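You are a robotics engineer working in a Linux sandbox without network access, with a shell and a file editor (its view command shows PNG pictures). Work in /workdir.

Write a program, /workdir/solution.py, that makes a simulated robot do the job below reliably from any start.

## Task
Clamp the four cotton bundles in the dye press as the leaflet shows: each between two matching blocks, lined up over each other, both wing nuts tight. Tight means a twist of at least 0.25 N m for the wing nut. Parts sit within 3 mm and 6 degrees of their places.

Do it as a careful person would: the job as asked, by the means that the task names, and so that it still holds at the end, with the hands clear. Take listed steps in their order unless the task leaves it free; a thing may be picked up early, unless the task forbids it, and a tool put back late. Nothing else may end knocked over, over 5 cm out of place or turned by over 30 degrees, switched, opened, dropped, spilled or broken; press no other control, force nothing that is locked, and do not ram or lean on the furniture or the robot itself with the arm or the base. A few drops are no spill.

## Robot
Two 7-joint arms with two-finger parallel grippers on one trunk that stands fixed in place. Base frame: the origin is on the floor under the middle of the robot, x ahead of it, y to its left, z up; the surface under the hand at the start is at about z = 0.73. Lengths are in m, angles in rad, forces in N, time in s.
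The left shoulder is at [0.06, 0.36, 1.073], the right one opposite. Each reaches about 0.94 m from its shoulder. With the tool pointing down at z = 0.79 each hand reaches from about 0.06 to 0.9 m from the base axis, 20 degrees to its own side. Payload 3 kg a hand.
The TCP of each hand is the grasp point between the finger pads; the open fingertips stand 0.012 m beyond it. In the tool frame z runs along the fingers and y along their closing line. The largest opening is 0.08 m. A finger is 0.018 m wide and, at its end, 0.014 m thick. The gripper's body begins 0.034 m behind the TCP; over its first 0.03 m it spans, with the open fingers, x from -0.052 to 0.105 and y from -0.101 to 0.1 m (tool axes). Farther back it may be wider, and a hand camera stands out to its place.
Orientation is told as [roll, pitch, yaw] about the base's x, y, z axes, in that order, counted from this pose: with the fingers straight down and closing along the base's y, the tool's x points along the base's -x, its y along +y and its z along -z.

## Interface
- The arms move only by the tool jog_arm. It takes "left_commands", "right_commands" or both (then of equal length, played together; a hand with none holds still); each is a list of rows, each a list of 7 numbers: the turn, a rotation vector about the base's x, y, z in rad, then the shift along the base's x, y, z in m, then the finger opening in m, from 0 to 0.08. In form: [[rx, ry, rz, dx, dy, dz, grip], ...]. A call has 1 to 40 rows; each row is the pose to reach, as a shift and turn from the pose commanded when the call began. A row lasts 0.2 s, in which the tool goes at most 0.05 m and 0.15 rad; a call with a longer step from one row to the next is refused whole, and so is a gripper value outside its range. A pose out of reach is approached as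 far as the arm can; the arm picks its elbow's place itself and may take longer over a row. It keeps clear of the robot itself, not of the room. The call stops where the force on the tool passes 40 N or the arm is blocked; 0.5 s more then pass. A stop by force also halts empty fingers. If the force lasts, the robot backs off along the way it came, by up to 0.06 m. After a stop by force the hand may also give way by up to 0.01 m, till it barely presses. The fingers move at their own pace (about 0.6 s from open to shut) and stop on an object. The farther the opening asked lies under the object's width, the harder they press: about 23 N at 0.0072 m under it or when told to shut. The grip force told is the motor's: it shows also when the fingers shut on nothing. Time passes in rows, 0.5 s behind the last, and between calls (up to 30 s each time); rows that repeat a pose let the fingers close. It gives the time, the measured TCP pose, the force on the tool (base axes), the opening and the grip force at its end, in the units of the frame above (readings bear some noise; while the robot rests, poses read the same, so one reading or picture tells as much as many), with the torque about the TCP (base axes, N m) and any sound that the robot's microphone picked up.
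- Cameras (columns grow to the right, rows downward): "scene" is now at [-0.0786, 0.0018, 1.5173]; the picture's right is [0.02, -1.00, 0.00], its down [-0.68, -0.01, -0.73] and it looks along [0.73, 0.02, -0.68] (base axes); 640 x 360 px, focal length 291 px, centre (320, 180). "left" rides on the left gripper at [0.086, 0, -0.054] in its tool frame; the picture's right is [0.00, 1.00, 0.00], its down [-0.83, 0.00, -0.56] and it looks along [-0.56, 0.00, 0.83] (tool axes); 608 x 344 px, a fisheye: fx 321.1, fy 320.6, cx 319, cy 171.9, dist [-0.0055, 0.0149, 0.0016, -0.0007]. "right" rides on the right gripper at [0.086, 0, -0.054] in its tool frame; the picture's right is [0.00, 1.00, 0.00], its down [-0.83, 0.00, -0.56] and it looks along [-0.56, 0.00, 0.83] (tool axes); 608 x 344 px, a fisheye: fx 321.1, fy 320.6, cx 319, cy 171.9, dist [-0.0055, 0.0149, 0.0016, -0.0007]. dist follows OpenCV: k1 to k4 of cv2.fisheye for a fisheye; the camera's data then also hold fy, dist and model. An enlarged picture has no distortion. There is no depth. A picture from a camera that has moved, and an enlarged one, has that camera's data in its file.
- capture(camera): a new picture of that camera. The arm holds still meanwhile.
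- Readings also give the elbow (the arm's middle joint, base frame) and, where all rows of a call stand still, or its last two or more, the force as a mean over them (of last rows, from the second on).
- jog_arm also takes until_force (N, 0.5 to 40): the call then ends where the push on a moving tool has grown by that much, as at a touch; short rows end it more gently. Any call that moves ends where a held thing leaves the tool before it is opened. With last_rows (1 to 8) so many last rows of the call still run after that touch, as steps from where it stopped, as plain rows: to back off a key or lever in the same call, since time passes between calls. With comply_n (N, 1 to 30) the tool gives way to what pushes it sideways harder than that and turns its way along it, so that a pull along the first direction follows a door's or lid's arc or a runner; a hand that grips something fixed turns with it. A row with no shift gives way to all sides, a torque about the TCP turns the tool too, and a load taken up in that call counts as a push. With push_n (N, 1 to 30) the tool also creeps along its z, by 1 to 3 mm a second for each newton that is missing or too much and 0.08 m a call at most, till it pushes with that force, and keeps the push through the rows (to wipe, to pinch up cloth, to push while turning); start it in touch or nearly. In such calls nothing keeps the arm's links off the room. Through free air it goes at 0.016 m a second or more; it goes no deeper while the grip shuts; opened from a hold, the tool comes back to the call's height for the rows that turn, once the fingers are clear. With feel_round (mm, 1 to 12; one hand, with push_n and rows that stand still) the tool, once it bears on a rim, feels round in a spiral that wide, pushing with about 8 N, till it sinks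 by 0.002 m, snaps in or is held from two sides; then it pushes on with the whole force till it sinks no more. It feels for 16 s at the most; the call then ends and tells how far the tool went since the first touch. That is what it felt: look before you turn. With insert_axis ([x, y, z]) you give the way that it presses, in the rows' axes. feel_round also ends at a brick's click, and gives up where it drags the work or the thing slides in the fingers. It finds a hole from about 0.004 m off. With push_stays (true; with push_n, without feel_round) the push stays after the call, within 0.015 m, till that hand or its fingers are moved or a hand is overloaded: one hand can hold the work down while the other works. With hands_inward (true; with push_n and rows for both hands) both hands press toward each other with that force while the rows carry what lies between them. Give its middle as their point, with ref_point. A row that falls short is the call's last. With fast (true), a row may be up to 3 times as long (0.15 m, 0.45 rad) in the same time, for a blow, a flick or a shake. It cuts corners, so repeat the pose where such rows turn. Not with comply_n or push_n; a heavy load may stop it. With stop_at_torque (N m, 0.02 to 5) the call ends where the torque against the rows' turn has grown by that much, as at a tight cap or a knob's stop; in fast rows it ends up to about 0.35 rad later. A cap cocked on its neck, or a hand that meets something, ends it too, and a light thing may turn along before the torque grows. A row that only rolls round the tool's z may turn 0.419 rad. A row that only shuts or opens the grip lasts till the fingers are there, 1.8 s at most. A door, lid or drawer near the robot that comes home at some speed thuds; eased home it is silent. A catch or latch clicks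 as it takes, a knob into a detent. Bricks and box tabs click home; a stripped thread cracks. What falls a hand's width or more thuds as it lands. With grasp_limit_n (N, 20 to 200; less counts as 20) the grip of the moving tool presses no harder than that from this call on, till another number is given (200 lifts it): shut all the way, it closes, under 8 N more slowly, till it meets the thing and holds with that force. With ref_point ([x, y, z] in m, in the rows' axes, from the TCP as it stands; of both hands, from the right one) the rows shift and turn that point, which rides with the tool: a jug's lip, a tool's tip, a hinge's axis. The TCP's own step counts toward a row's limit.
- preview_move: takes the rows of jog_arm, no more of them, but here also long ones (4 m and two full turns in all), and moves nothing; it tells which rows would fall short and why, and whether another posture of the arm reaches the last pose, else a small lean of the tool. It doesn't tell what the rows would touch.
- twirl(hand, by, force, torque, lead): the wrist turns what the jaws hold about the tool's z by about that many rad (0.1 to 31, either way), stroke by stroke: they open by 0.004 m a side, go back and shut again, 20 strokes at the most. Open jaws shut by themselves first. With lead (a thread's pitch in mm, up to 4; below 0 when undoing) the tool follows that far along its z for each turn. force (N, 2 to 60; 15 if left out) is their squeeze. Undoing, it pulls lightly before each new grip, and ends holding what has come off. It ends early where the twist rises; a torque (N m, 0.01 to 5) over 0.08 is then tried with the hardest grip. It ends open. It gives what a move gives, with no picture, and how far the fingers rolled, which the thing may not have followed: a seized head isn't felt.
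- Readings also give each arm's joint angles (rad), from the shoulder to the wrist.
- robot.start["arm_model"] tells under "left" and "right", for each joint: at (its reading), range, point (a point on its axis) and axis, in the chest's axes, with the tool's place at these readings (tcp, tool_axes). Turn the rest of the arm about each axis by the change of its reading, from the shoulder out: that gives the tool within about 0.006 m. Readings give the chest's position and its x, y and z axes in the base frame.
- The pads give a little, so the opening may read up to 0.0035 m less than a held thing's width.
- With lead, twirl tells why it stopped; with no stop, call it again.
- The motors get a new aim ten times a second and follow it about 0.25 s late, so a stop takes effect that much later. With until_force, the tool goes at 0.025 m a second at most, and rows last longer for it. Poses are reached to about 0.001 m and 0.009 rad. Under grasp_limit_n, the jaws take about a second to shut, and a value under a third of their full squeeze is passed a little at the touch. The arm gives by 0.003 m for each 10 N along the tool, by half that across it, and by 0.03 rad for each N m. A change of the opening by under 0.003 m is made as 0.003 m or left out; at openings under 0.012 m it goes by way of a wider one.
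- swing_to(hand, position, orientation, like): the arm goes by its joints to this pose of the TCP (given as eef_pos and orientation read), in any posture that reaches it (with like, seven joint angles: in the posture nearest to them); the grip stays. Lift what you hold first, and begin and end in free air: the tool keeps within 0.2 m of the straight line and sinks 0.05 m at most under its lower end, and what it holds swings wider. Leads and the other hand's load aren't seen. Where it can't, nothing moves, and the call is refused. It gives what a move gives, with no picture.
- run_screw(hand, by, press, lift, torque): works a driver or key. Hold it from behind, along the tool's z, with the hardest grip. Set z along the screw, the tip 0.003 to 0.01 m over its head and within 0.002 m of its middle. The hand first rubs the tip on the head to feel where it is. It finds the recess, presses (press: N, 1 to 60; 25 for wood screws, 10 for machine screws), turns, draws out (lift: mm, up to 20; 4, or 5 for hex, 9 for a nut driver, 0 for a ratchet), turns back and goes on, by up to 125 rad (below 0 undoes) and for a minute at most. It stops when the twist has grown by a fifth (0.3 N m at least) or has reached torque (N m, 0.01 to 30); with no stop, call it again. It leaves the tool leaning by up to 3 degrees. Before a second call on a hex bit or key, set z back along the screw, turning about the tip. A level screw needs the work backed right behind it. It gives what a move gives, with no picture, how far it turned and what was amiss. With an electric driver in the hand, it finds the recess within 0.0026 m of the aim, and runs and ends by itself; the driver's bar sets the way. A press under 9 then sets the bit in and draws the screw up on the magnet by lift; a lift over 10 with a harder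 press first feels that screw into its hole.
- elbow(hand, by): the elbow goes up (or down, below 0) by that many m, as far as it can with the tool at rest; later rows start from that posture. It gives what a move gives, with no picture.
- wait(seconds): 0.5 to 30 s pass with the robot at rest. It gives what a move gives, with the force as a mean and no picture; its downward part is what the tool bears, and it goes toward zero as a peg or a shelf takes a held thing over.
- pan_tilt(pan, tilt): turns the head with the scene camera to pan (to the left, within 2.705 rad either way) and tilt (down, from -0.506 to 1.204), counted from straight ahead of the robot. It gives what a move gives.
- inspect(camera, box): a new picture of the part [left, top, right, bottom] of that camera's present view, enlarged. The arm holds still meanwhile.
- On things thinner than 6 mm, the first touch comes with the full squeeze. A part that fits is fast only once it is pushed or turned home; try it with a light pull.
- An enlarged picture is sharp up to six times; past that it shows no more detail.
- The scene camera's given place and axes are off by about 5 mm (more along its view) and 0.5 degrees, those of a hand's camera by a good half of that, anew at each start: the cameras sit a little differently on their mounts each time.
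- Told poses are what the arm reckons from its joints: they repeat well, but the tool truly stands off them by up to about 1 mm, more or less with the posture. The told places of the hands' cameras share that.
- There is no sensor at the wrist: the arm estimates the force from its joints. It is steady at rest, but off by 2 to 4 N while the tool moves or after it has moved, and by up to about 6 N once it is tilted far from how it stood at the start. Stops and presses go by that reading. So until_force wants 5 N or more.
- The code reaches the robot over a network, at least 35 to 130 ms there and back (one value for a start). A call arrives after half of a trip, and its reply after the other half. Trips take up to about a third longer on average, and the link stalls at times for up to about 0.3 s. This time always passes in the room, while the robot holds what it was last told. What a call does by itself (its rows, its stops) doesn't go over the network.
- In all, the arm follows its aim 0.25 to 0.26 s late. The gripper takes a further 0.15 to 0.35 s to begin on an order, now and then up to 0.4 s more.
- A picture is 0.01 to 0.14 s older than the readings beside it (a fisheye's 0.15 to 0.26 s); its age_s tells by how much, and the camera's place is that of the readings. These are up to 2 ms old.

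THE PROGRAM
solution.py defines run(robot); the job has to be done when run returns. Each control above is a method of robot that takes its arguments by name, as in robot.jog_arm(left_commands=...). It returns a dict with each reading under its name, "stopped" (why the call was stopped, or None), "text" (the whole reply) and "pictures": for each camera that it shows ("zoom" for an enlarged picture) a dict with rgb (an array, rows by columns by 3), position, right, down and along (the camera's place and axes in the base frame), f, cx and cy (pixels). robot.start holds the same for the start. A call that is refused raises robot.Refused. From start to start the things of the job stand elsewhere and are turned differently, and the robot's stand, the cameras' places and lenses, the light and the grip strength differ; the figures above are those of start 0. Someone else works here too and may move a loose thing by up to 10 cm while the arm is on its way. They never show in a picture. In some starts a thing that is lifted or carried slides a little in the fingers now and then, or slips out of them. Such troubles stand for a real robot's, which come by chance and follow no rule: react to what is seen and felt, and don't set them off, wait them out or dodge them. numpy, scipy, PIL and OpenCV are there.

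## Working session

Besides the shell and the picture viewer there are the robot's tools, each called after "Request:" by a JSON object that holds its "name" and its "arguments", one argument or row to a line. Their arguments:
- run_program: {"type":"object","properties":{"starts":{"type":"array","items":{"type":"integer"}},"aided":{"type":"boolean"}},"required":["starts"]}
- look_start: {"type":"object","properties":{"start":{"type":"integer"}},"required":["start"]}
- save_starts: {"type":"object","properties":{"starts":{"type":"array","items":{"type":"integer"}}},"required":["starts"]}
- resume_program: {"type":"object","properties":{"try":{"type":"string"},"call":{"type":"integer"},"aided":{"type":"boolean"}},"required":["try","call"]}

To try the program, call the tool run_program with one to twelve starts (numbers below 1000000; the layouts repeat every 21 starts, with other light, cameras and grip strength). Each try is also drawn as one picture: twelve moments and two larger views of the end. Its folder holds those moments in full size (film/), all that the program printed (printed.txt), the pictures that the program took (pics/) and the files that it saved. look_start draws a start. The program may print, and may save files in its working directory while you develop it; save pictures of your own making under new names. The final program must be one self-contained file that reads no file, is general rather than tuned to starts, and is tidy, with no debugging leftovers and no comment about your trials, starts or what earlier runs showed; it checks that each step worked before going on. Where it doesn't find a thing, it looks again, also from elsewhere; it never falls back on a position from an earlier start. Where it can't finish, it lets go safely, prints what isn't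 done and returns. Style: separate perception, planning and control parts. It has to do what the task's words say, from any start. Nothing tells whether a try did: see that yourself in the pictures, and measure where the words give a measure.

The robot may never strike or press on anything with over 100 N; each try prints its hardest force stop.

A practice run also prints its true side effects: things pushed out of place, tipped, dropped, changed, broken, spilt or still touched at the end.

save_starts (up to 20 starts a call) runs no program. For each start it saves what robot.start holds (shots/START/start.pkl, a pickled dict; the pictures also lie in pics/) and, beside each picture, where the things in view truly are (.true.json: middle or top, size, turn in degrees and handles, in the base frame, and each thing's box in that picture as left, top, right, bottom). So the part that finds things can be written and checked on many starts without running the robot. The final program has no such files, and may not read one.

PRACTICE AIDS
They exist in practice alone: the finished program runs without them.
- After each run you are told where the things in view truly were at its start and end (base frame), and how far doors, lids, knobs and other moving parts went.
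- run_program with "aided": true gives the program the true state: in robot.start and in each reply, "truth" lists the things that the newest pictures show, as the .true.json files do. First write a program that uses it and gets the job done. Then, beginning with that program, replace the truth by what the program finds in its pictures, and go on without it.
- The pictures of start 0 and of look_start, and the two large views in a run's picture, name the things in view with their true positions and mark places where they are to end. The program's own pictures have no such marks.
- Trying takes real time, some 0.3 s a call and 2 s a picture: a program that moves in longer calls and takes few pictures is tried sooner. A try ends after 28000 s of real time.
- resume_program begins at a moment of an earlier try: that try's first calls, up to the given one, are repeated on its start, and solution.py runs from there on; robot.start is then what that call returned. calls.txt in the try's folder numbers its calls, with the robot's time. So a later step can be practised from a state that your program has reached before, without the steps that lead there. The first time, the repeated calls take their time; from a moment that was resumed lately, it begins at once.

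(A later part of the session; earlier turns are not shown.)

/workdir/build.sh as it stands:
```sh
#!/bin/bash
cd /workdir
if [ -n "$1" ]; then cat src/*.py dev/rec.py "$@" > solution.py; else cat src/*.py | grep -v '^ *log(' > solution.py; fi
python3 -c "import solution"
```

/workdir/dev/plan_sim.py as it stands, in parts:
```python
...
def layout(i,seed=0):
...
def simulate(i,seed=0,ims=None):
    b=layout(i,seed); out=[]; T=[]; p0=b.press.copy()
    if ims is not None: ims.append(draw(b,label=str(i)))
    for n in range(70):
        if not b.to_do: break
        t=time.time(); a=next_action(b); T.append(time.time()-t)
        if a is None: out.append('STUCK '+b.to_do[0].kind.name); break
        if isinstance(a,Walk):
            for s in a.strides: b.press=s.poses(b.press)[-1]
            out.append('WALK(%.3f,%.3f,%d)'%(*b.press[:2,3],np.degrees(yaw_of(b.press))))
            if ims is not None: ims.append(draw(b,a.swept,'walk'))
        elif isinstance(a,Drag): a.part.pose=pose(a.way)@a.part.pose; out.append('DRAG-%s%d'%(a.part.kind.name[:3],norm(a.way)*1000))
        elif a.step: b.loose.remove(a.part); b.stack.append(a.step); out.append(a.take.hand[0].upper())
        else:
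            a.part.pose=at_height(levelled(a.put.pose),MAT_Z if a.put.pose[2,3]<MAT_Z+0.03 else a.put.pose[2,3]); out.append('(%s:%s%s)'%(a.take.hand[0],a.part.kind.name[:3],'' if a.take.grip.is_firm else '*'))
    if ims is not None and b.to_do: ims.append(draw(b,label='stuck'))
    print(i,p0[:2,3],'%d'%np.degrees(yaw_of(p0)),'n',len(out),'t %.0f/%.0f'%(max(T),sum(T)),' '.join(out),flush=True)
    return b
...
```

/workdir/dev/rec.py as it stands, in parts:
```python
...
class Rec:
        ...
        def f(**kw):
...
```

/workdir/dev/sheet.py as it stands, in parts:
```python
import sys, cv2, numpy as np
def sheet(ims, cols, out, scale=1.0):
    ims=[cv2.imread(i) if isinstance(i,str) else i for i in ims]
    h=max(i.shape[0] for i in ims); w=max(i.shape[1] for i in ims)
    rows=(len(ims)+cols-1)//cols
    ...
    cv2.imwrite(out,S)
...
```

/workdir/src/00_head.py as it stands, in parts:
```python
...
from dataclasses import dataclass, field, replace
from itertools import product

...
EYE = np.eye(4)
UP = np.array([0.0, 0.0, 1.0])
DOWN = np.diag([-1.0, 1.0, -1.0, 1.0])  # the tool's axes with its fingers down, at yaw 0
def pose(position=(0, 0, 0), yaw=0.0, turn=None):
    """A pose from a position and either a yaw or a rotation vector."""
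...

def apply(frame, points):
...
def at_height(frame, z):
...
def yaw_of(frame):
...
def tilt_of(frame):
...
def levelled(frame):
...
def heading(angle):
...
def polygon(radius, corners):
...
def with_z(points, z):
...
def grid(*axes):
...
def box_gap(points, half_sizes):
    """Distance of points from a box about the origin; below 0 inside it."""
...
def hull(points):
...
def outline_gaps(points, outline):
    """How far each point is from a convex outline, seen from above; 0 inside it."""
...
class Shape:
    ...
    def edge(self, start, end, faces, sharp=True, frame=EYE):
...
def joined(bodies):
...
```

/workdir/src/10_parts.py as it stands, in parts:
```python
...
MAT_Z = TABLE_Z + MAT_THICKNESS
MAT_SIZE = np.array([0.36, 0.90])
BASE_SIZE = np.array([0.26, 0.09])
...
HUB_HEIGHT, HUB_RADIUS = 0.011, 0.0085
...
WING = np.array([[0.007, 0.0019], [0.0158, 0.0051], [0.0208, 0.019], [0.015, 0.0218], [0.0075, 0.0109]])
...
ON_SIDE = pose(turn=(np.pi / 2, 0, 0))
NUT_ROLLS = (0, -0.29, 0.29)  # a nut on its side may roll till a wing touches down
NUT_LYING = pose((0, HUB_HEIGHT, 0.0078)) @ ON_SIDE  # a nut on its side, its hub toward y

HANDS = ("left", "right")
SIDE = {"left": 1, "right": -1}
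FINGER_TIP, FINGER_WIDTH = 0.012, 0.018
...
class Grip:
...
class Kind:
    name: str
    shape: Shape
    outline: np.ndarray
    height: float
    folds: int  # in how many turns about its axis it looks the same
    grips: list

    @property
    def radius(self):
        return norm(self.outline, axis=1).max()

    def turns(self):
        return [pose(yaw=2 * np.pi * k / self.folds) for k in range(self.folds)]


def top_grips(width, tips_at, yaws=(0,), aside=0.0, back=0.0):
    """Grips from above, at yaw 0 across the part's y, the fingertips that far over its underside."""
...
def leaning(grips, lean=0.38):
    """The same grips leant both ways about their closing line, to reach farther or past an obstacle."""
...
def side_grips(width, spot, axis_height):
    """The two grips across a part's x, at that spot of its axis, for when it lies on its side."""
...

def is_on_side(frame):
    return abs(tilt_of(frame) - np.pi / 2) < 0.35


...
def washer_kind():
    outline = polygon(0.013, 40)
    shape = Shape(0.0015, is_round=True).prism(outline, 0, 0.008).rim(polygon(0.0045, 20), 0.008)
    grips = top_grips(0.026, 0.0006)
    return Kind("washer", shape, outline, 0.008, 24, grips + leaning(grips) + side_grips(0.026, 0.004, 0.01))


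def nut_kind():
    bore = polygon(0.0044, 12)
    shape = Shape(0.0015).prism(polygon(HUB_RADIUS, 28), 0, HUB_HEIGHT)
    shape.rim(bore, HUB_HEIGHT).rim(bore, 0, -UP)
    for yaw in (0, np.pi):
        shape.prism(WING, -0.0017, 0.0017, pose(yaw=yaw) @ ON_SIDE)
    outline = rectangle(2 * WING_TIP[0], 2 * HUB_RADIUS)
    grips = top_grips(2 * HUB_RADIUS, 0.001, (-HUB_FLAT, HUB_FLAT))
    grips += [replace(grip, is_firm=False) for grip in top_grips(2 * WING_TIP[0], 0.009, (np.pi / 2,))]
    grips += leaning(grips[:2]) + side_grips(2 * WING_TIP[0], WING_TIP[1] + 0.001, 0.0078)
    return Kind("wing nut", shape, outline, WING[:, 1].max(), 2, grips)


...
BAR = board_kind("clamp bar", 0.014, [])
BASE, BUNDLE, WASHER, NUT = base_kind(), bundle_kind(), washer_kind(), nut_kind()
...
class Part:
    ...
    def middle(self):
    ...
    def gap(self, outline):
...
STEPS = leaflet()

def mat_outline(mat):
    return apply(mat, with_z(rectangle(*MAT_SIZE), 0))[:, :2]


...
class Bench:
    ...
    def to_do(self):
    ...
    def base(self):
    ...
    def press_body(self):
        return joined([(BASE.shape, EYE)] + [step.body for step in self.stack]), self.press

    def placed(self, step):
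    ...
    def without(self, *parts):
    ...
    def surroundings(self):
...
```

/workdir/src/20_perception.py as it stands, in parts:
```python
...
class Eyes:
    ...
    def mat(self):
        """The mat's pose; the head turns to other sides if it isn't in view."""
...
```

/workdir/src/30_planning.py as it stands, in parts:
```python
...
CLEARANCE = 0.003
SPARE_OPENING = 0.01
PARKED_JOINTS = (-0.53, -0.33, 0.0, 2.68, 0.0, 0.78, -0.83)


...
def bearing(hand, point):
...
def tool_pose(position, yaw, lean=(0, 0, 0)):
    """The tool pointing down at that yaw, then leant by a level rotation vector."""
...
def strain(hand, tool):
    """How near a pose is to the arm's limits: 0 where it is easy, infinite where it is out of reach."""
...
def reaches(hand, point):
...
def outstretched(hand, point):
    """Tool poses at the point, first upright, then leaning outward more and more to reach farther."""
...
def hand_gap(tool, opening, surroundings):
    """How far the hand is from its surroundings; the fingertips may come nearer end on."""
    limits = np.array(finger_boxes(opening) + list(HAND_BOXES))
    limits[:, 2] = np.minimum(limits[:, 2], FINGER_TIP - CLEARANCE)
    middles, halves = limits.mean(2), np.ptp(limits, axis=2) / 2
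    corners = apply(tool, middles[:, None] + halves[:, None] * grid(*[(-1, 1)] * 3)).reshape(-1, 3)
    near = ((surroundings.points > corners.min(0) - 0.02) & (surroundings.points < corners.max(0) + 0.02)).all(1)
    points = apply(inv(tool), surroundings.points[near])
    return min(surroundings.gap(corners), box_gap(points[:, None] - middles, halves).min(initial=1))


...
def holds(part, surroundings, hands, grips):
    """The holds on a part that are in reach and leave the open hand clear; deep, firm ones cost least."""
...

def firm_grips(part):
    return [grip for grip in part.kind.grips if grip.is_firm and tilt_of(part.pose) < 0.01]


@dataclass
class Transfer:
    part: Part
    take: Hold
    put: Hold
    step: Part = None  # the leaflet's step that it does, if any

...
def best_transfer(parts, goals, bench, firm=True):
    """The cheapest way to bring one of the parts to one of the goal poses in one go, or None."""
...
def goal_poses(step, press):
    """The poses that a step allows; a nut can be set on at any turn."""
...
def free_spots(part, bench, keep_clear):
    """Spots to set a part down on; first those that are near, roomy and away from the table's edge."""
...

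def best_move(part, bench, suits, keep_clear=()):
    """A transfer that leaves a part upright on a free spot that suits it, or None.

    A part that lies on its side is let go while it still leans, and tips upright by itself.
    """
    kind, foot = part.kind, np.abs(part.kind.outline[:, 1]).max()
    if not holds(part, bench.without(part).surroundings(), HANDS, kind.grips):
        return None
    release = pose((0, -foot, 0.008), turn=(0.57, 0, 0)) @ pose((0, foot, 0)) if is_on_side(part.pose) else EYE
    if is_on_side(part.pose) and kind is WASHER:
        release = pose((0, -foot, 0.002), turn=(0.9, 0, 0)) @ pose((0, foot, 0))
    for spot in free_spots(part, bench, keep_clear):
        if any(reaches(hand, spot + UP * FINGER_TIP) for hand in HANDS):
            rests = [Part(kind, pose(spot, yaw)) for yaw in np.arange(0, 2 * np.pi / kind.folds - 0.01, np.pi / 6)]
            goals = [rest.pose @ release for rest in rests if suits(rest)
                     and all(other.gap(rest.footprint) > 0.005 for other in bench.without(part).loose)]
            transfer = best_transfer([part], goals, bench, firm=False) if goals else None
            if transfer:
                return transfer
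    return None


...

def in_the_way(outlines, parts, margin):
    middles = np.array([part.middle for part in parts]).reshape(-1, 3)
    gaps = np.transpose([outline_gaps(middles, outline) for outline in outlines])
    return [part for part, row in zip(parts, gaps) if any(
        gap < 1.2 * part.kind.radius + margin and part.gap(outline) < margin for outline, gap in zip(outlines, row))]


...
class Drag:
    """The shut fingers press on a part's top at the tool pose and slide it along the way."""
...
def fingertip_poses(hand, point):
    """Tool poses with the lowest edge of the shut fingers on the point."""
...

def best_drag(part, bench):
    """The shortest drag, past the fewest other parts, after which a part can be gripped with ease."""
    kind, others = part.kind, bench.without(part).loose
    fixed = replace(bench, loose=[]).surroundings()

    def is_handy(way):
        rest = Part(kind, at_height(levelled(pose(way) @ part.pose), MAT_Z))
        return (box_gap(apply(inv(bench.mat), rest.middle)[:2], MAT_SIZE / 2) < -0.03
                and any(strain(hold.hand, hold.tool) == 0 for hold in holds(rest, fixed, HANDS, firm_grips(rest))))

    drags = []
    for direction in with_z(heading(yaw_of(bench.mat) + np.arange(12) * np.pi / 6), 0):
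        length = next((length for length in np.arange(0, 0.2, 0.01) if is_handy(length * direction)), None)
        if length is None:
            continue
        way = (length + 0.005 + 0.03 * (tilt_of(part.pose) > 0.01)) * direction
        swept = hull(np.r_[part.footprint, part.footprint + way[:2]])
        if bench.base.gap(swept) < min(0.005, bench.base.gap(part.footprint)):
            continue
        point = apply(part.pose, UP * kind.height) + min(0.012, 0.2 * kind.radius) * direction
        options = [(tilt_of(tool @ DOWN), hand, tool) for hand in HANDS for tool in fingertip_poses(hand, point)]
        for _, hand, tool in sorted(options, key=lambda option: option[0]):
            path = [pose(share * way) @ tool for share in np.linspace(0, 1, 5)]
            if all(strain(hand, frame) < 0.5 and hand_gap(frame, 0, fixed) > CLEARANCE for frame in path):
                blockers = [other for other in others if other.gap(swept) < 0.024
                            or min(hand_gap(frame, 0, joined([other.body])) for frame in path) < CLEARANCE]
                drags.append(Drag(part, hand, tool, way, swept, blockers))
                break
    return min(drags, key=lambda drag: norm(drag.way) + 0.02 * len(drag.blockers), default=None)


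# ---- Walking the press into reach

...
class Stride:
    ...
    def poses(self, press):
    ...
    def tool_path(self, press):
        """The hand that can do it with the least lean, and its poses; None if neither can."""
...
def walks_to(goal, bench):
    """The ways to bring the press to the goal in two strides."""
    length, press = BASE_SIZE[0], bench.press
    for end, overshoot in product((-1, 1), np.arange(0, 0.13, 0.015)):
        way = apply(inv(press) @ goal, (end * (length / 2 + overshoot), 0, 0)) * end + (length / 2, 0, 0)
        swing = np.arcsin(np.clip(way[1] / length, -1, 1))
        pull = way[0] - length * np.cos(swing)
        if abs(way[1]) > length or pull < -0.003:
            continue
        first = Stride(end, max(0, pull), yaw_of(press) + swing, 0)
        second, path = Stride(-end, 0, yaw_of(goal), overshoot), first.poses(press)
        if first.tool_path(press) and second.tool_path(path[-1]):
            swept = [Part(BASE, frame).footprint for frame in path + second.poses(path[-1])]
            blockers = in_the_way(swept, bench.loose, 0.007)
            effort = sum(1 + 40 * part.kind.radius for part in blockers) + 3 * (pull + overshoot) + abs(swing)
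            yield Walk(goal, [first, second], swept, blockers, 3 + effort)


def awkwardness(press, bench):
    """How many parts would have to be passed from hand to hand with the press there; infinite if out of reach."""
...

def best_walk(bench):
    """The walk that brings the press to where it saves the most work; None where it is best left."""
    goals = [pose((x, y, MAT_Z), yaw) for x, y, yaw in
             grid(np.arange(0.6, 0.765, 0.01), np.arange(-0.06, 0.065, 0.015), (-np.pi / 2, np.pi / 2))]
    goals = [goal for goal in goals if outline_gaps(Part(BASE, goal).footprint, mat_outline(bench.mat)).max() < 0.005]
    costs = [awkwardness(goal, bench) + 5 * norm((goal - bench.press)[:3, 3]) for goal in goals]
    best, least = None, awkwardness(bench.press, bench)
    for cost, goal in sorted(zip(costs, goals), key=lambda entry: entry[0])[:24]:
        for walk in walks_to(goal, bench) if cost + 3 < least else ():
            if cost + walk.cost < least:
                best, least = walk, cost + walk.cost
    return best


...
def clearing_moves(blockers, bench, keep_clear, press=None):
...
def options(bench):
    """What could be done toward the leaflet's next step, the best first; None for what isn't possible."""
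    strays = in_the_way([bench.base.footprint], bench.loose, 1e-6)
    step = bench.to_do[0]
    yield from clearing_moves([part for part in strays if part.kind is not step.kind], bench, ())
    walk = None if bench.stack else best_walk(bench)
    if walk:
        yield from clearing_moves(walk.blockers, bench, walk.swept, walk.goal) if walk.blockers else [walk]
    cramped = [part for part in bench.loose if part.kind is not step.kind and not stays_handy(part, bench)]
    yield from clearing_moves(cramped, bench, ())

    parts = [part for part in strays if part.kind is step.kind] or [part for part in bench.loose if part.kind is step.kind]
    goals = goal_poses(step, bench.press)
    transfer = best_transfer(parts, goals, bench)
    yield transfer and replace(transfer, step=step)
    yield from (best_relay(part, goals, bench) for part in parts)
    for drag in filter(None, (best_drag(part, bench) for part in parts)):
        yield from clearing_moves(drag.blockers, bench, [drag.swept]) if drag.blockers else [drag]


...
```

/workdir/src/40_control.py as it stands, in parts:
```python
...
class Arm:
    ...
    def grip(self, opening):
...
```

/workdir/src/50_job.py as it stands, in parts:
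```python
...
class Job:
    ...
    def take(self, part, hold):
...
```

View /tmp/s.png

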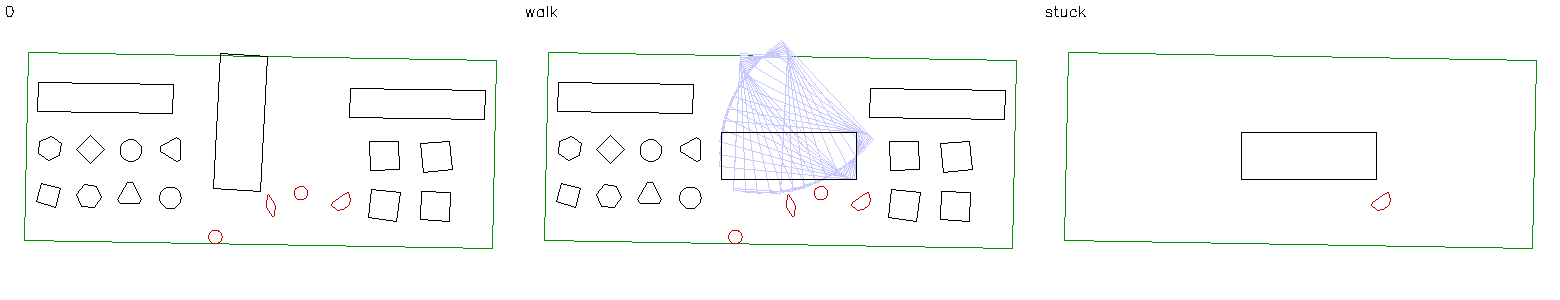

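```bash
cd /workdir && python3 - <<'E'
def sub(s,a,b):
    assert a in s,a
    return s.replace(a,b)
s=open('src/10_parts.py').read()
s=sub(s,'''NUT_LYING = pose((0, HUB_HEIGHT, 0.0078)) @ ON_SIDE  # a nut on its side, its hub toward y
''','')
s=sub(s,'''    grips: list

    @property
    def radius''','''    grips: list
    lying: np.ndarray = None  # its pose when it lies on its side
    tipping: np.ndarray = None  # a pose from which it tips upright when it is let go

    @property
    def radius''')
s=sub(s,'''def is_on_side(frame):''','''def on_edge(foot, lean, height):
    """The pose of a part that leans over the edge of its foot."""
    return pose((0, -foot, height), turn=(lean, 0, 0)) @ pose((0, foot, 0))


def is_on_side(frame):''')
s=sub(s,'''    return Kind("washer", shape, outline, 0.008, 24, grips + leaning(grips) + side_grips(0.026, 0.004, 0.01))
''','''    grips += leaning(grips) + side_grips(0.026, 0.004, 0.01)
    return Kind("washer", shape, outline, 0.008, 24, grips, pose((0, 0.004, 0.013)) @ ON_SIDE, on_edge(0.013, 0.9, 0.002))
''')
s=sub(s,'''    return Kind("wing nut", shape, outline, WING[:, 1].max(), 2, grips)
''','''    lying = pose((0, HUB_HEIGHT, 0.0078)) @ ON_SIDE
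    return Kind("wing nut", shape, outline, WING[:, 1].max(), 2, grips, lying, on_edge(HUB_RADIUS, 0.57, 0.008))
''')
s=sub(s,'''def mat_outline(mat):''','''@cache
def press_shape(steps):
    return joined([(BASE.shape, EYE)] + [step.body for step in steps])


def mat_outline(mat):''')
s=sub(s,'''        return joined([(BASE.shape, EYE)] + [step.body for step in self.stack]), self.press
''','''        return press_shape(tuple(self.stack)), self.press
''')
open('src/10_parts.py','w').write(s)
s=open('src/00_head.py').read()
s=sub(s,'from itertools import product','from functools import cache\nfrom itertools import product')
open('src/00_head.py','w').write(s)
s=open('src/20_perception.py').read()
s=sub(s,'NUT_LYING','NUT.lying')
open('src/20_perception.py','w').write(s)
s=open('dev/plan_sim.py').read()
s=sub(s,'NUT_LYING','NUT.lying')
s=sub(s,"a.part.pose=at_height(levelled(a.put.pose),MAT_Z if a.put.pose[2,3]<MAT_Z+0.03 else a.put.pose[2,3]);","a.part.pose=settled(a.part.kind,a.put.pose);")
open('dev/plan_sim.py','w').write(s)

s=open('src/30_planning.py').read()
s=sub(s,'''    near = ((surroundings.points > corners.min(0) - 0.02) & (surroundings.points < corners.max(0) + 0.02)).all(1)
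    points = apply(inv(tool), surroundings.points[near])
    return min(surroundings.gap(corners), box_gap(points[:, None] - middles, halves).min(initial=1))
''','''    x, y, z = points = apply(inv(tool), surroundings.points).T
    points = points[:, (np.abs(x) < 0.15) & (np.abs(y) < 0.15) & (z < 0.03)]
    gaps = np.maximum.reduce([np.abs(points[axis] - middles[:, axis, None]) - halves[:, axis, None] for axis in range(3)])
    return min(surroundings.gap(corners), gaps.min(initial=1))
''')
a=s.index('def best_move('); b=s.index('def in_the_way(')
s=s[:a]+'''def best_move(part, bench, suits, attitude, release, keep_clear=()):
    """A transfer to a free spot where the part, let go in one attitude and resting in another, suits; or None."""
    kind, others = part.kind, bench.without(part).loose
    hands = {hold.hand for hold in holds(part, bench.without(part).surroundings(), HANDS, kind.grips)}
    yaws = np.arange(0, 2 * np.pi / (1 if is_on_side(part.pose) else kind.folds) - 0.01, np.pi / 6)
    for spot in free_spots(part, bench, keep_clear):
        if any(reaches(hand, spot + UP * FINGER_TIP) for hand in hands):
            rests = [Part(kind, pose(spot, yaw) @ attitude) for yaw in yaws]
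            goals = [rest.pose @ inv(attitude) @ release for rest in rests
                     if not in_the_way([rest.footprint], others, 0.005) and suits(rest)]
            transfer = goals and best_transfer([part], goals, bench, firm=False)
            if transfer:
                return transfer
    return None


def settled(kind, frame):
    """Where a part comes to rest that is let go at that pose."""
    return frame if is_on_side(frame) or tilt_of(frame) < 0.01 else at_height(levelled(frame), MAT_Z)


def best_relay(part, goals, bench):
    """A move after which the part stands upright and can be brought to one of the goals in one go."""
    release = part.kind.tipping if is_on_side(part.pose) else EYE
    return best_move(part, bench, lambda rest: best_transfer([rest], goals, bench.without(part)), EYE, release)


def best_righting(part, bench):
    """A move after which a part that lies on its side stands upright."""
    return is_on_side(part.pose) and best_move(
        part, bench, lambda rest: stays_handy(rest, bench.without(part)), EYE, part.kind.tipping)


def stays_handy(part, bench):
    """Whether a part can be gripped firmly, or so as to stand it up, when its turn comes."""
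    turn = max(index for index, step in enumerate(STEPS) if step.kind is part.kind)
    others = [other for other in bench.without(part).loose if other.kind in [step.kind for step in STEPS[turn:]]]
    grips = firm_grips(part) or part.kind.grips
    if is_on_side(part.pose):
        grips = [grip for grip in grips if (part.kind.tipping @ grip.tool)[2, 0] > 0.5]
    return bool(holds(part, replace(bench, stack=STEPS[:turn], loose=others).surroundings(), HANDS, grips))


def best_stowing(part, bench, keep_clear=(), press=None):
    """A move out of the way, to where the part stays handy with the press at that pose."""
    later = replace(bench.without(part), press=bench.press if press is None else press)
    attitude = part.kind.lying if is_on_side(part.pose) else EYE
    return best_move(part, bench, lambda rest: stays_handy(rest, later), attitude, attitude, keep_clear)


'''+s[b:]
s=sub(s,'''        if first.tool_path(press) and second.tool_path(path[-1]):
            swept = [Part(BASE, frame).footprint for frame in path + second.poses(path[-1])]
''','''        swept = [apply(frame, with_z(BASE.outline, 0))[:, :2] for frame in path + second.poses(path[-1])]
        overhang = outline_gaps(np.concatenate(swept), mat_outline(bench.mat))
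        if overhang.max() < overhang[:4].max() + 0.01 and first.tool_path(press) and second.tool_path(path[-1]):
''')
s=sub(s,'''    goals = [pose((x, y, MAT_Z), yaw) for x, y, yaw in
''','''    best, least = None, awkwardness(bench.press, bench)
    if least <= WALK_COST:
        return None
    goals = [pose((x, y, MAT_Z), yaw) for x, y, yaw in
''')
s=sub(s,'''    best, least = None, awkwardness(bench.press, bench)
    for cost''','''    for cost''')
s=sub(s,'cost + 3 < least','cost + WALK_COST < least')
s=sub(s,'blockers, 3 + effort)','blockers, WALK_COST + effort)')
s=sub(s,'SPARE_OPENING = 0.01\n','SPARE_OPENING = 0.01\nWALK_COST = 3  # moving the press is as much work as moving this many parts\n')
s=sub(s,'''    yield from (best_relay(part, goals, bench) for part in parts)
''','''    yield from (best_relay(part, goals, bench) for part in parts)
    yield from (best_righting(part, bench) for part in parts)
    yield from clearing_moves([part for part in parts if not stays_handy(part, bench)], bench, ())
''')
open('src/30_planning.py','w').write(s)
E
./build.sh && (timeout 560 python3 dev/plan_sim.py 'range(5)' & timeout 560 python3 dev/plan_sim.py 'range(5,10)'; wait) | cut -c1-330
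```

```text
5 [ 0.673 -0.042] -90 n 20 t 0/4 R L R R R L L R L R R L L R R R (r:win*) L (r:win*) R
0 [0.794 0.054] 177 n 26 t 5/23 (r:was) (r:win) WALK(0.700,0.015,-90) (l:rou) (r:win*) L L R R (l:tri) L L L L L R R L L R L R (r:win) L (r:win*) R
1 [0.72  0.054] -90 n 23 t 0/4 (r:win*) (l:win*) L L L R L L L L L (r:cot) L R L L R L L (r:win*) L (r:win*) R
6 [ 0.872 -0.006] -90 n 70 t 7/72 (l:rou) (r:was*) (r:win) (r:win*) WALK(0.720,0.015,-90) (r:was) L (l:tri*) L R R L L (l:rou) (l:rou) (l:squ) (l:squ) (l:squ) (l:squ) (l:squ) (l:squ) (l:squ) (l:squ) (l:squ) (l:squ) (l:squ) (l:squ) (l:squ) (l:squ) (l:squ) (l:squ) (l:squ) (l:squ) (l:squ) (l:squ) (l:squ) (l:squ) (l:squ) (l:squ) (l:
7 [ 0.778 -0.004] -89 n 20 t 5/10 WALK(0.730,0.000,-90) L (l:tri*) L R R L L L L L R R L L R L R L STUCK wing nut
8 [ 0.717 -0.037] -89 n 18 t 0/3 L L R R L L L R L R R L L R L R L R
9 [0.79  0.024] 174 n 20 t 5/10 WALK(0.720,-0.015,-89) L L R R (l:tri) L L L L L R R L L R L R L STUCK wing nut
2 [0.864 0.025] -90 n 70 t 7/80 (l:was) (r:was) (r:win*) (l:win*) WALK(0.730,0.000,-90) L L R R L L (l:rou) (l:squ) (l:was) (l:was) (l:was) (l:was) (l:was) (l:was) (l:was) (l:was) (l:was) (l:was) (l:was) (l:was) (l:was) (l:was) (l:was) (l:was) (l:was) (l:was) (l:was) (l:was) (l:was) (l:was) (l:was) (l:was) (l:was) (l:was) (l:was
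3 [ 0.777 -0.035] -90 n 22 t 5/15 (l:was) WALK(0.710,-0.030,-90) (r:win) L L R R (l:tri) L L L L L R R R L R L R R STUCK wing nut
4 [ 0.83 -0.04] -90 n 28 t 6/32 (l:was) (r:was) (r:win*) WALK(0.710,-0.030,-90) (l:rou*) L L R R L L (l:rou) (l:squ) DRAG-mid65 L L L R R L L DRAG-cla65 R L R (r:win*) R STUCK wing nut
```

```bash
cd /workdir && cat > /tmp/d.py <<'E'
import sys; sys.path.insert(0,'/workdir/dev')
from plan_sim import *
for i in (7,9,3,4):
    b=layout(i); b.stack=STEPS[:17]; b.press=pose((0.72,0,MAT_Z),-np.pi/2)
    for y in (-0.1,0,0.1):
        r=[]
        for yaw in np.arange(8)*np.pi/4:
            p=Part(NUT,pose((0.62,y*2.5,MAT_Z),yaw)@NUT.lying); b.loose=[p]
            t=best_righting(p,b); r.append('%d%s'%(stays_handy(p,b),t.take.hand[0]+'%.2f,%.2f'%tuple(t.put.pose[:2,3]) if t else '-'))
        print(i,y,r)
E
timeout 500 python3 /tmp/d.py
```

```text
7 -0.1 ['1r0.64,-0.25', '1r0.64,-0.25', '1r0.64,-0.25', '1r0.64,-0.25', '1r0.64,-0.25', '1r0.64,-0.25', '1r0.64,-0.25', '1r0.64,-0.25']
7 0 ['0-', '0-', '0-', '0-', '0-', '0-', '1l0.64,0.17', '0-']
7 0.1 ['1l0.63,0.25', '1l0.64,0.25', '1l0.64,0.25', '1l0.64,0.25', '1l0.64,0.25', '1l0.63,0.25', '1l0.63,0.25', '1l0.63,0.25']
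9 -0.1 ['1r0.64,-0.25', '1r0.64,-0.25', '1r0.64,-0.25', '1r0.64,-0.25', '1r0.64,-0.25', '1r0.64,-0.25', '1r0.64,-0.25', '1r0.64,-0.25']
9 0 ['0-', '0-', '0-', '0-', '0-', '0-', '1l0.62,0.10', '0-']
9 0.1 ['1l0.63,0.25', '1l0.63,0.25', '1l0.63,0.25', '1l0.63,0.25', '1l0.63,0.25', '1l0.63,0.25', '1l0.63,0.25', '1l0.63,0.25']
3 -0.1 ['1r0.64,-0.25', '1r0.64,-0.25', '1r0.64,-0.25', '1r0.64,-0.25', '1r0.64,-0.25', '1r0.64,-0.25', '1r0.64,-0.25', '1r0.64,-0.25']
3 0 ['0-', '0-', '0-', '0-', '0-', '0-', '1r0.64,-0.17', '0-']
3 0.1 ['1l0.64,0.25', '1l0.64,0.25', '1l0.64,0.25', '1l0.64,0.25', '1l0.64,0.25', '1l0.64,0.25', '1l0.64,0.25', '1l0.64,0.25']
4 -0.1 ['1r0.69,-0.25', '1r0.69,-0.25', '1r0.69,-0.25', '1r0.69,-0.25', '1r0.69,-0.25', '1r0.69,-0.25', '1r0.69,-0.25', '1r0.69,-0.25']
4 0 ['0-', '0-', '0-', '0-', '0-', '0-', '1r0.70,-0.21', '0-']
4 0.1 ['1l0.69,0.25', '1l0.69,0.25', '1l0.69,0.25', '1l0.69,0.25', '1l0.69,0.25', '1l0.69,0.25', '1l0.69,0.25', '1l0.69,0.25']
```

```bash
cd /workdir && cat > /tmp/ed.py <<'E'
def sub(s,a,b):
    assert a in s,a
    return s.replace(a,b)
class F:
    def __init__(s,n):
        import glob
        s.p=glob.glob('/workdir/src/%s*'%n)[0] if '/' not in n else n
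    def __enter__(s): s.s=open(s.p).read(); return s
    def __call__(s,a,b):
        assert s.s.count(a)==1,(s.s.count(a),a); s.s=s.s.replace(a,b)
    def span(s,a,b,new):
        i=s.s.index(a); j=s.s.index(b,i) if b else len(s.s); s.s=s.s[:i]+new+s.s[j:]
    def __exit__(s,e,*a):
        if e is None: open(s.p,'w').write(s.s)
E
cp /tmp/ed.py dev/ed.py; PYTHONPATH=dev python3 - <<'E'
from ed import F
with F('30') as f:
    f('''def firm_grips(part):
    return [grip for grip in part.kind.grips if grip.is_firm and tilt_of(part.pose) < 0.01]
''','''def firm_grips(part):
    return [grip for grip in part.kind.grips if grip.is_firm and tilt_of(part.pose) < 0.01]


def useful_grips(part):
    """The grips with which a part can be fitted into the press, stood upright or laid flat."""
    if is_on_side(part.pose):
        return [grip for grip in part.kind.grips if (part.kind.tipping @ grip.tool)[2, 0] > 0.5]
    return firm_grips(part) or part.kind.grips
''')
    f.span('def stays_handy','def best_stowing','''def stays_handy(part, bench):
    """Whether a part can still be gripped when its turn comes and the press is that much fuller."""
    turn = max(index for index, step in enumerate(STEPS) if step.kind is part.kind)
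    others = [other for other in bench.without(part).loose if other.kind in [step.kind for step in STEPS[turn:]]]
    return bool(holds(part, replace(bench, stack=STEPS[:turn], loose=others).surroundings(), HANDS, useful_grips(part)))


''')
    f.span('def best_drag','# ---- Walking','''def best_drag(part, bench):
    """The shortest drag, past the fewest other parts, after which a part can be gripped with ease."""
    kind, fixed = part.kind, replace(bench, loose=[]).surroundings()

    def is_handy(way):
        rest = Part(kind, settled(pose(way) @ part.pose))
        return (box_gap(apply(inv(bench.mat), rest.middle)[:2], MAT_SIZE / 2) < -0.03
                and any(strain(hold.hand, hold.tool) == 0 for hold in holds(rest, fixed, HANDS, useful_grips(rest))))

    drags = []
    for direction in with_z(heading(yaw_of(bench.mat) + np.arange(12) * np.pi / 6), 0):
        length = next((length for length in np.arange(0, 0.2, 0.01) if is_handy(length * direction)), None)
        if length is None:
            continue
        way = (length + 0.005 + 0.02 * (tilt_of(part.pose) > 0.01)) * direction
        track = hull(np.r_[part.footprint, part.footprint + way[:2]])
        if bench.base.gap(track) < min(0.005, bench.base.gap(part.footprint) - 1e-4):
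            continue
        swept = hull((track[:, None] + polygon(0.015, 8)).reshape(-1, 2))
        blockers = in_the_way([swept], bench.without(part).loose, 0.007)
        surroundings = bench.without(part, *blockers).surroundings()
        point = np.r_[part.middle[:2], part.top] + min(0.012, 0.2 * kind.radius) * direction
        choices = [(tilt_of(tool @ DOWN), hand, tool) for hand in HANDS for tool in fingertip_poses(hand, point)]
        for _, hand, tool in sorted(choices, key=lambda choice: choice[0]):
            path = [pose(share * way) @ tool for share in np.linspace(0, 1, 5)]
            if all(strain(hand, frame) < 0.5 and hand_gap(frame, 0, surroundings) > CLEARANCE for frame in path):
                drags.append(Drag(part, hand, tool, way, swept, blockers))
                break
    return min(drags, key=lambda drag: norm(drag.way) + 0.02 * len(drag.blockers), default=None)


''')
    f('def settled(kind, frame):','def settled(frame):')
    f('''    costs = [awkwardness(goal, bench) + 5 * norm((goal - bench.press)[:3, 3]) for goal in goals]
''','''    costs = [awkwardness(goal, bench) + crowding(goal, bench) + 5 * norm((goal - bench.press)[:3, 3]) for goal in goals]
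''')
    f('''def best_walk(bench):''','''def crowding(press, bench):
    """About how many parts would lie too near the press there to be gripped."""
    middles = apply(inv(press), [part.middle for part in bench.loose])
    return np.clip(1 - box_gap(middles[:, :2], BASE_SIZE / 2) / 0.07, 0, 1).sum()


def best_walk(bench):''')
    f.span('''    walk = None if bench.stack''','''    parts = [part for part in strays''','''    walk = None if bench.stack else best_walk(bench)
    later = replace(bench, press=walk.goal) if walk else bench
    cramped = [part for part in bench.loose if not stays_handy(part, later)]
    if walk:
        yield from clearing_moves(walk.blockers + cramped, bench, walk.swept, walk.goal)
        yield None if walk.blockers else walk
    yield from clearing_moves([part for part in cramped if part.kind is not step.kind], bench, ())

''')
with F('10') as f:
    f('''    @property
    def footprint(self):''','''    @property
    def top(self):
        return apply(self.pose, self.kind.shape.points)[:, 2].max()

    @property
    def footprint(self):''')
with F('dev/plan_sim.py') as f: f('settled(a.part.kind,','settled(')
E
./build.sh && (timeout 560 python3 dev/plan_sim.py 'range(5)' & timeout 560 python3 dev/plan_sim.py 'range(5,10)'; wait) | cut -c1-330
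```

```text
5 [ 0.673 -0.042] -90 n 20 t 0/4 R L R R R L L R L R R L L R R R (r:win*) L (r:win*) R
0 [0.794 0.054] 177 n 24 t 4/23 (r:was) (r:win) (l:win*) WALK(0.720,-0.015,-89) L L R R L L L L L R R L L R L R (r:win) L (r:win*) R
1 [0.72  0.054] -90 n 23 t 0/5 (r:win*) (l:win*) L L L R L L L L L (r:cot) L R L L R L L (r:win*) L (r:win*) R
6 [ 0.872 -0.006] -90 n 32 t 8/49 (l:rou) (r:was*) (r:win) (r:win*) WALK(0.700,0.030,-90) L (l:tri*) L R R L L (l:rou) (l:rou) (l:squ) DRAG-mid115 L L L R R L L DRAG-cla125 R (r:was) L R (r:win) L (r:win*) R
7 [ 0.778 -0.004] -89 n 20 t 4/12 (l:tri) WALK(0.730,0.000,-90) L L R R L L L L L R R L L R L R L STUCK wing nut
8 [ 0.717 -0.037] -89 n 18 t 0/3 L L R R L L L R L R R L L R L R L R
2 [0.864 0.025] -90 n 31 t 8/48 (l:was) (r:was) (r:win*) (l:win*) WALK(0.730,0.000,-90) L L R R L L (l:rou) (l:squ) (l:was) (l:win) DRAG-mid95 L L L R R L L (r:win*) DRAG-cla105 R L R L (r:win*) R
9 [0.79  0.024] 174 n 21 t 6/16 (r:win*) WALK(0.710,-0.030,-89) L L R R L L L L L R R L L R L R L (r:win*) R
3 [ 0.777 -0.035] -90 n 24 t 6/20 (l:was) (r:win*) (l:win) WALK(0.710,-0.030,-90) L L R R (l:tri) L L L L L R R R L R L R L (r:win*) R
4 [ 0.83 -0.04] -90 n 30 t 7/46 (l:was) (l:rou) (r:was) (r:win*) (r:win*) WALK(0.690,-0.030,-90) L L R R L L (l:rou) (l:squ) DRAG-mid65 L L L R R L L DRAG-cla75 R L R (r:win*) R (r:win*) R
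```

```bash
cd /workdir && cat > /tmp/d.py <<'E'
import sys; sys.path.insert(0,'/workdir/dev')
from plan_sim import *
ims=[]
b=simulate(7,0,ims); p=b.loose[0]; print(p.pose,b.mat[:3,3])
print(stays_handy(p,b),[(h.hand,h.cost) for h in holds(p,b.without(p).surroundings(),HANDS,NUT.grips)])
g=goal_poses(b.to_do[0],b.press); print([(h.hand,round(h.cost,2)) for x in g for h in holds(Part(NUT,x),b.without(p).surroundings(),HANDS,NUT.grips[:2])])
print([s for s in free_spots(p,b,())][-3:])
sheet(ims,3,'/tmp/s.png')
E
timeout 500 python3 /tmp/d.py
```

```text
7 [ 0.778 -0.004] -89 n 20 t 3/11 (l:tri) WALK(0.730,0.000,-90) L L R R L L L L L R R L L R L R L STUCK wing nut
[[ 0.991  0.    -0.136  0.654]
 [-0.136  0.    -0.991 -0.089]
 [ 0.     1.     0.     0.747]
 [ 0.     0.     0.     1.   ]] [ 0.743 -0.004  0.739]
False []
[('right', np.float64(0.26)), ('right', np.float64(0.26)), ('right', np.float64(0.26)), ('right', np.float64(0.26)), ('right', np.float64(0.26)), ('right', np.float64(0.26)), ('right', np.float64(0.26)), ('right', np.float64(0.26)), ('right', np.float64(0.26)), ('right', np.float64(0.26)), ('right', np.float64(0.26)), ('right', np.float64(0.26)), ('right', np.float64(0.26)), ('right', np.float64(0.26)), ('right', np.float64(0.26)), ('right', np.float64(0.26)), ('right', np.float64(0.26)), ('right', np.float64(0.26)), ('right', np.float64(0.47)), ('right', np.float64(0.26)), ('right', np.float64(0.26)), ('right', np.float64(0.26)), ('right', np.float64(0.41))]
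[array([0.592, 0.345, 0.739]), array([0.583, 0.369, 0.739]), array([0.582, 0.401, 0.739])]
```

View /tmp/s.png

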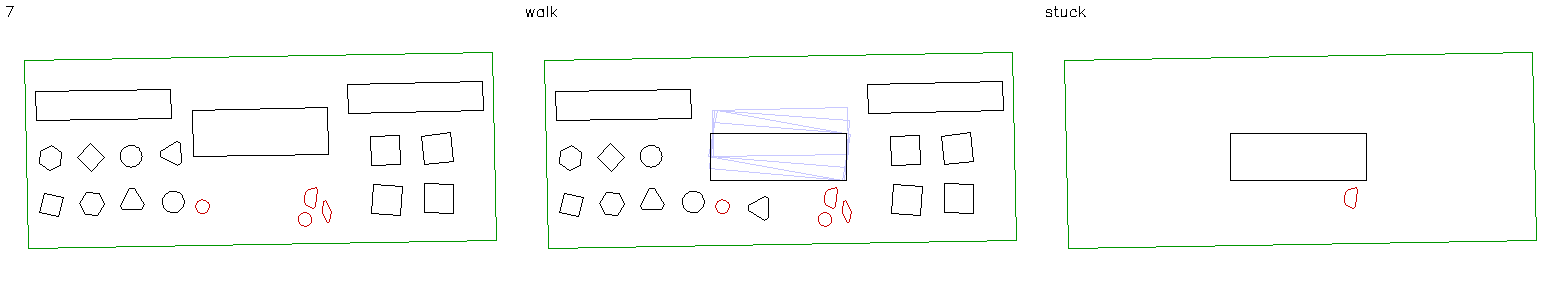

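```bash
cd /workdir && PYTHONPATH=dev python3 - <<'E'
from ed import F
with F('10') as f:
    f.span('def side_grips','def on_edge','''def side_grips(width, spot, axis_height, yaws=(np.pi / 2, -np.pi / 2)):
    """Grips on a part that lies on its side, at that spot of its axis; at yaw 0 they close along it."""
    return [Grip(pose(UP * spot) @ inv(ON_SIDE) @ grip.tool, width, False)
            for grip in top_grips(width, 0.0003 - axis_height, yaws)]


''')
    f('''    lying = pose((0, HUB''','''    grips += side_grips(0.0145, 0.0075, 0.0078, (0, np.pi))
    lying = pose((0, HUB''')
with F('30') as f:
    f.span('def outstretched','def parking','''def outstretched(hand, point, yaw):
    """Tool poses at the point, first upright, then with the fingers pointing more and more along that yaw."""
    return [tool_pose(point, yaw - SIDE[hand] * turn) @ pose(turn=(0, lean, 0)) for turn, lean in
            [(0, 0), (np.pi / 2, 0), (-np.pi / 2, 0)] + [(np.pi, lean) for lean in np.arange(0, 0.85, 0.1)]]


''')
    f('''def fingertip_poses(hand, point):''','''def fingertip_poses(hand, point, yaw):''')
    f('''    for tool in outstretched(hand, point):
''','''    for tool in outstretched(hand, point, bearing(hand, point)) + outstretched(hand, point, yaw):
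''')
    f('''    for direction in with_z(heading(yaw_of(bench.mat) + np.arange(12) * np.pi / 6), 0):
''','''    for yaw in yaw_of(bench.mat) + np.arange(12) * np.pi / 6:
        direction = with_z(-heading(yaw), 0)
''')
    f('fingertip_poses(hand, point)]','fingertip_poses(hand, point, yaw)]')
    f('outstretched(hand, rod)]','outstretched(hand, rod, bearing(hand, rod))]')
    f('''(part.kind.tipping @ grip.tool)[2, 0] > 0.5]''','''(part.kind.tipping @ grip.tool)[2, 0] > 0.7]''')
E
./build.sh && (timeout 570 python3 dev/plan_sim.py '[7,*range(100,114)]' & timeout 570 python3 dev/plan_sim.py 'range(120,135)'; wait) | sed 's/ [LR]\b//g' | cut -c1-260
```

```text
7 [ 0.778 -0.004] -89 n 22 t 3/11 (l:tri) WALK(0.730,0.000,-90) DRAG-win84 (r:win*)
100 [0.76  0.007] -90 n 22 t 3/11 (r:win*) WALK(0.730,-0.000,-89) (r:win*) (r:win*)
101 [ 0.69  -0.051] -90 n 20 t 1/4 (r:was) (l:win*)
102 [ 0.728 -0.014] -90 n 18 t 0/3
120 [0.842 0.038] -89 n 30 t 7/40 (r:was) (l:was) (r:win) (r:win*) WALK(0.690,-0.000,-90) (l:rou) (l:squ) DRAG-mid75 (r:win) (r:win*) DRAG-cla85 (r:win*)
121 [0.69  0.038] -91 n 19 t 0/3 (r:win*)
103 [0.865 0.029] -88 n 34 t 7/56 (r:was) (r:was*) (l:win*) (l:win*) (r:cot) WALK(0.710,-0.030,-90) (l:rou) (l:squ) (l:win*) (l:win*) DRAG-mid95 (r:was) DRAG-cla115 (l:win*) (l:win*) (l:win)
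122 [ 0.837 -0.041] -90 n 32 t 7/52 (l:tri) (r:was) (r:win*) (r:win) (l:rou) (r:was) WALK(0.710,-0.030,-89) (l:rou) (l:rou) (l:squ) DRAG-mid85 (r:was) DRAG-cla65 (r:win*)
123 [0.733 0.017] -90 n 19 t 1/4 (l:was)
124 [0.752 0.024] -88 n 23 t 3/14 (l:was) (l:win*) WALK(0.730,0.000,-89) (r:win*) (l:win*)
104 [0.864 0.039] -91 n 32 t 7/45 (l:was) (r:was) (r:win*) (r:win) (r:cot) WALK(0.700,-0.015,-90) (l:rou) (l:squ) (l:was) DRAG-mid105 (r:was) (r:win) DRAG-cla105 (r:win*)
125 [ 0.798 -0.006] -89 n 29 t 3/26 (l:rou) (r:was) (r:was) (r:win) (l:win) WALK(0.730,0.000,-90) (l:tri) (l:rou) (l:squ) DRAG-mid34 DRAG-cla34
105 [ 0.836 -0.025] -88 n 29 t 7/44 (l:was) (l:was*) (r:rou*) (r:win) (r:win*) WALK(0.680,-0.000,-90) (l:rou) (l:squ) DRAG-mid65 DRAG-cla95 (r:win*)
106 [0.679 0.03 ] -91 n 19 t 1/4 (l:was)
107 [ 0.742 -0.003] 171 n 70 t 5/288 (r:cla) (r:cla) (r:cla) (r:cla) (r:cla) (r:cla) (r:cla) (r:cla) (r:cla) (r:cla) (r:cla) (r:cla) (r:cla) (r:cla) (r:cla) (r:cla) (r:cla) (r:cla) (r:cla) (r:cla) (r:cla) (r:cla) (r:cla) (r:cla) (r:cla) (r:cla) (r:cla) (r:cla)
```

```bash
cd /workdir && PYTHONPATH=dev python3 - <<'E'
from ed import F
with F('30') as f:
    f.span('def free_spots','def settled','''def free_spots(part, bench, taken):
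    """Spots clear of the outlines taken; first those that are near, roomy and away from the table's edge."""
    radius = min(part.kind.radius, 0.05)
    local = grid(*[np.linspace(-far, far, round(far / 0.004)) for far in MAT_SIZE / 2 - radius - 0.004])
    spots = apply(bench.mat, with_z(local, 0))
    room = np.min([outline_gaps(spots, outline) for outline in taken], 0) - radius
    costs = (norm(spots - part.middle, axis=1) + 25 * np.maximum(0, 0.03 - room)
             + 10 * np.maximum(0, 0.06 - local[:, 0] - MAT_SIZE[0] / 2) + 8 * np.maximum(0, spots[:, 0] - 0.75))
    spots = spots[[index for index in np.argsort(costs) if room[index] > 0.01]]
    while len(spots):
        yield spots[0]
        spots = spots[norm(spots - spots[0], axis=1) > 0.025]
    for step in bench.stack:
        if step.kind is BAR and not is_on_side(part.pose):
            yield apply(bench.press @ step.pose, UP * BAR.height)


def best_move(part, bench, suits, attitude, release, keep_clear=()):
    """A transfer to a free spot where the part, let go in one attitude and resting in another, suits; or None."""
    kind, others = part.kind, [bench.base, *bench.without(part).loose]
    taken = [other.footprint for other in others] + list(keep_clear)
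    hands = {hold.hand for hold in holds(part, bench.without(part).surroundings(), HANDS, kind.grips)}
    yaws = np.arange(0, 2 * np.pi / (1 if is_on_side(part.pose) else kind.folds) - 0.01, np.pi / 6)

    def is_free(rest):
        return (outline_gaps(rest.footprint, mat_outline(bench.mat)).max() < 0.01
                and not in_the_way(taken, [rest], 0.009) and not in_the_way([rest.footprint], others, 0.009))

    for spot in free_spots(part, bench, taken):
        if any(reaches(hand, spot + UP * FINGER_TIP) for hand in hands):
            rests = [Part(kind, pose(spot, yaw) @ attitude) for yaw in yaws]
            goals = [rest.pose @ inv(attitude) @ release for rest in rests if is_free(rest) and suits(rest)]
            transfer = goals and best_transfer([part], goals, bench, firm=False)
            if transfer:
                return transfer
    return None


''')
E
./build.sh && (timeout 570 python3 dev/plan_sim.py 'range(107,119)' & timeout 570 python3 dev/plan_sim.py 'range(126,138)'; wait) | sed 's/ [LR]\b//g' | cut -c1-260
```

```text
107 [ 0.742 -0.003] 171 n 24 t 4/22 (r:cla) (r:cot) (l:was) WALK(0.690,-0.060,90) (r:win*) (r:win*)
108 [0.693 0.005] 177 n 21 t 3/10 (r:cla) WALK(0.730,-0.045,90) (l:rou)
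109 [0.837 0.044] -89 n 27 t 6/37 (r:was) (r:was) (l:win) (l:win) WALK(0.690,-0.000,-90) (l:rou) (l:squ) DRAG-mid75 DRAG-cla85
110 [ 0.877 -0.05 ] -90 n 15 t 8/50 (l:rou) (r:was) (r:was) (r:win) (r:win) (l:rou*) WALK(0.720,-0.015,-90) (l:tri*) STUCK middle board
111 [ 0.773 -0.011] -89 n 27 t 5/27 (r:was) (l:tri) (l:was) (r:win*) (l:win*) WALK(0.730,-0.000,-90) (l:tri) (r:win*) (l:win*)
112 [ 0.86  -0.041] -91 n 31 t 8/50 (l:rou) (r:was*) (r:was) (l:win*) (r:win*) WALK(0.700,-0.015,-90) (l:tri*) (l:rou) (l:squ) DRAG-mid114 DRAG-cla95 (l:win*) (r:win*)
113 [0.79  0.077] 174 n 21 t 4/11 (r:win*) WALK(0.720,0.015,-90) (r:win*)
114 [0.862 0.033] -89 n 70 t 7/179 (r:was) (r:was) (l:win*) (l:win*) (r:cot) WALK(0.710,-0.030,-90) (l:rou) (l:squ) DRAG-mid95 DRAG-cla105 (l:win*) DRAG-win5 DRAG-win5 DRAG-win5 DRAG-win5 DRAG-win5 DRAG-win5 DRAG-win5 DRAG-win15 DRAG-win5 DRAG-win5 DRAG-win5 D
115 [0.686 0.068] 176 n 25 t 3/14 (r:cla) (r:win*) WALK(0.740,0.030,90) (r:cot) (r:cot) (l:win*) (r:win*)
126 [0.882 0.04 ] 177 n 70 t 9/569 (l:rou) (r:was) DRAG-tri5 DRAG-tri5 DRAG-tri5 DRAG-tri5 DRAG-tri5 DRAG-tri5 DRAG-tri5 DRAG-tri5 DRAG-tri5 DRAG-tri5 DRAG-tri5 DRAG-tri5 DRAG-tri5 DRAG-tri5 DRAG-tri5 DRAG-tri5 DRAG-tri5 DRAG-tri14 (r:win) DRAG-tri5 DRAG-tri5 
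```

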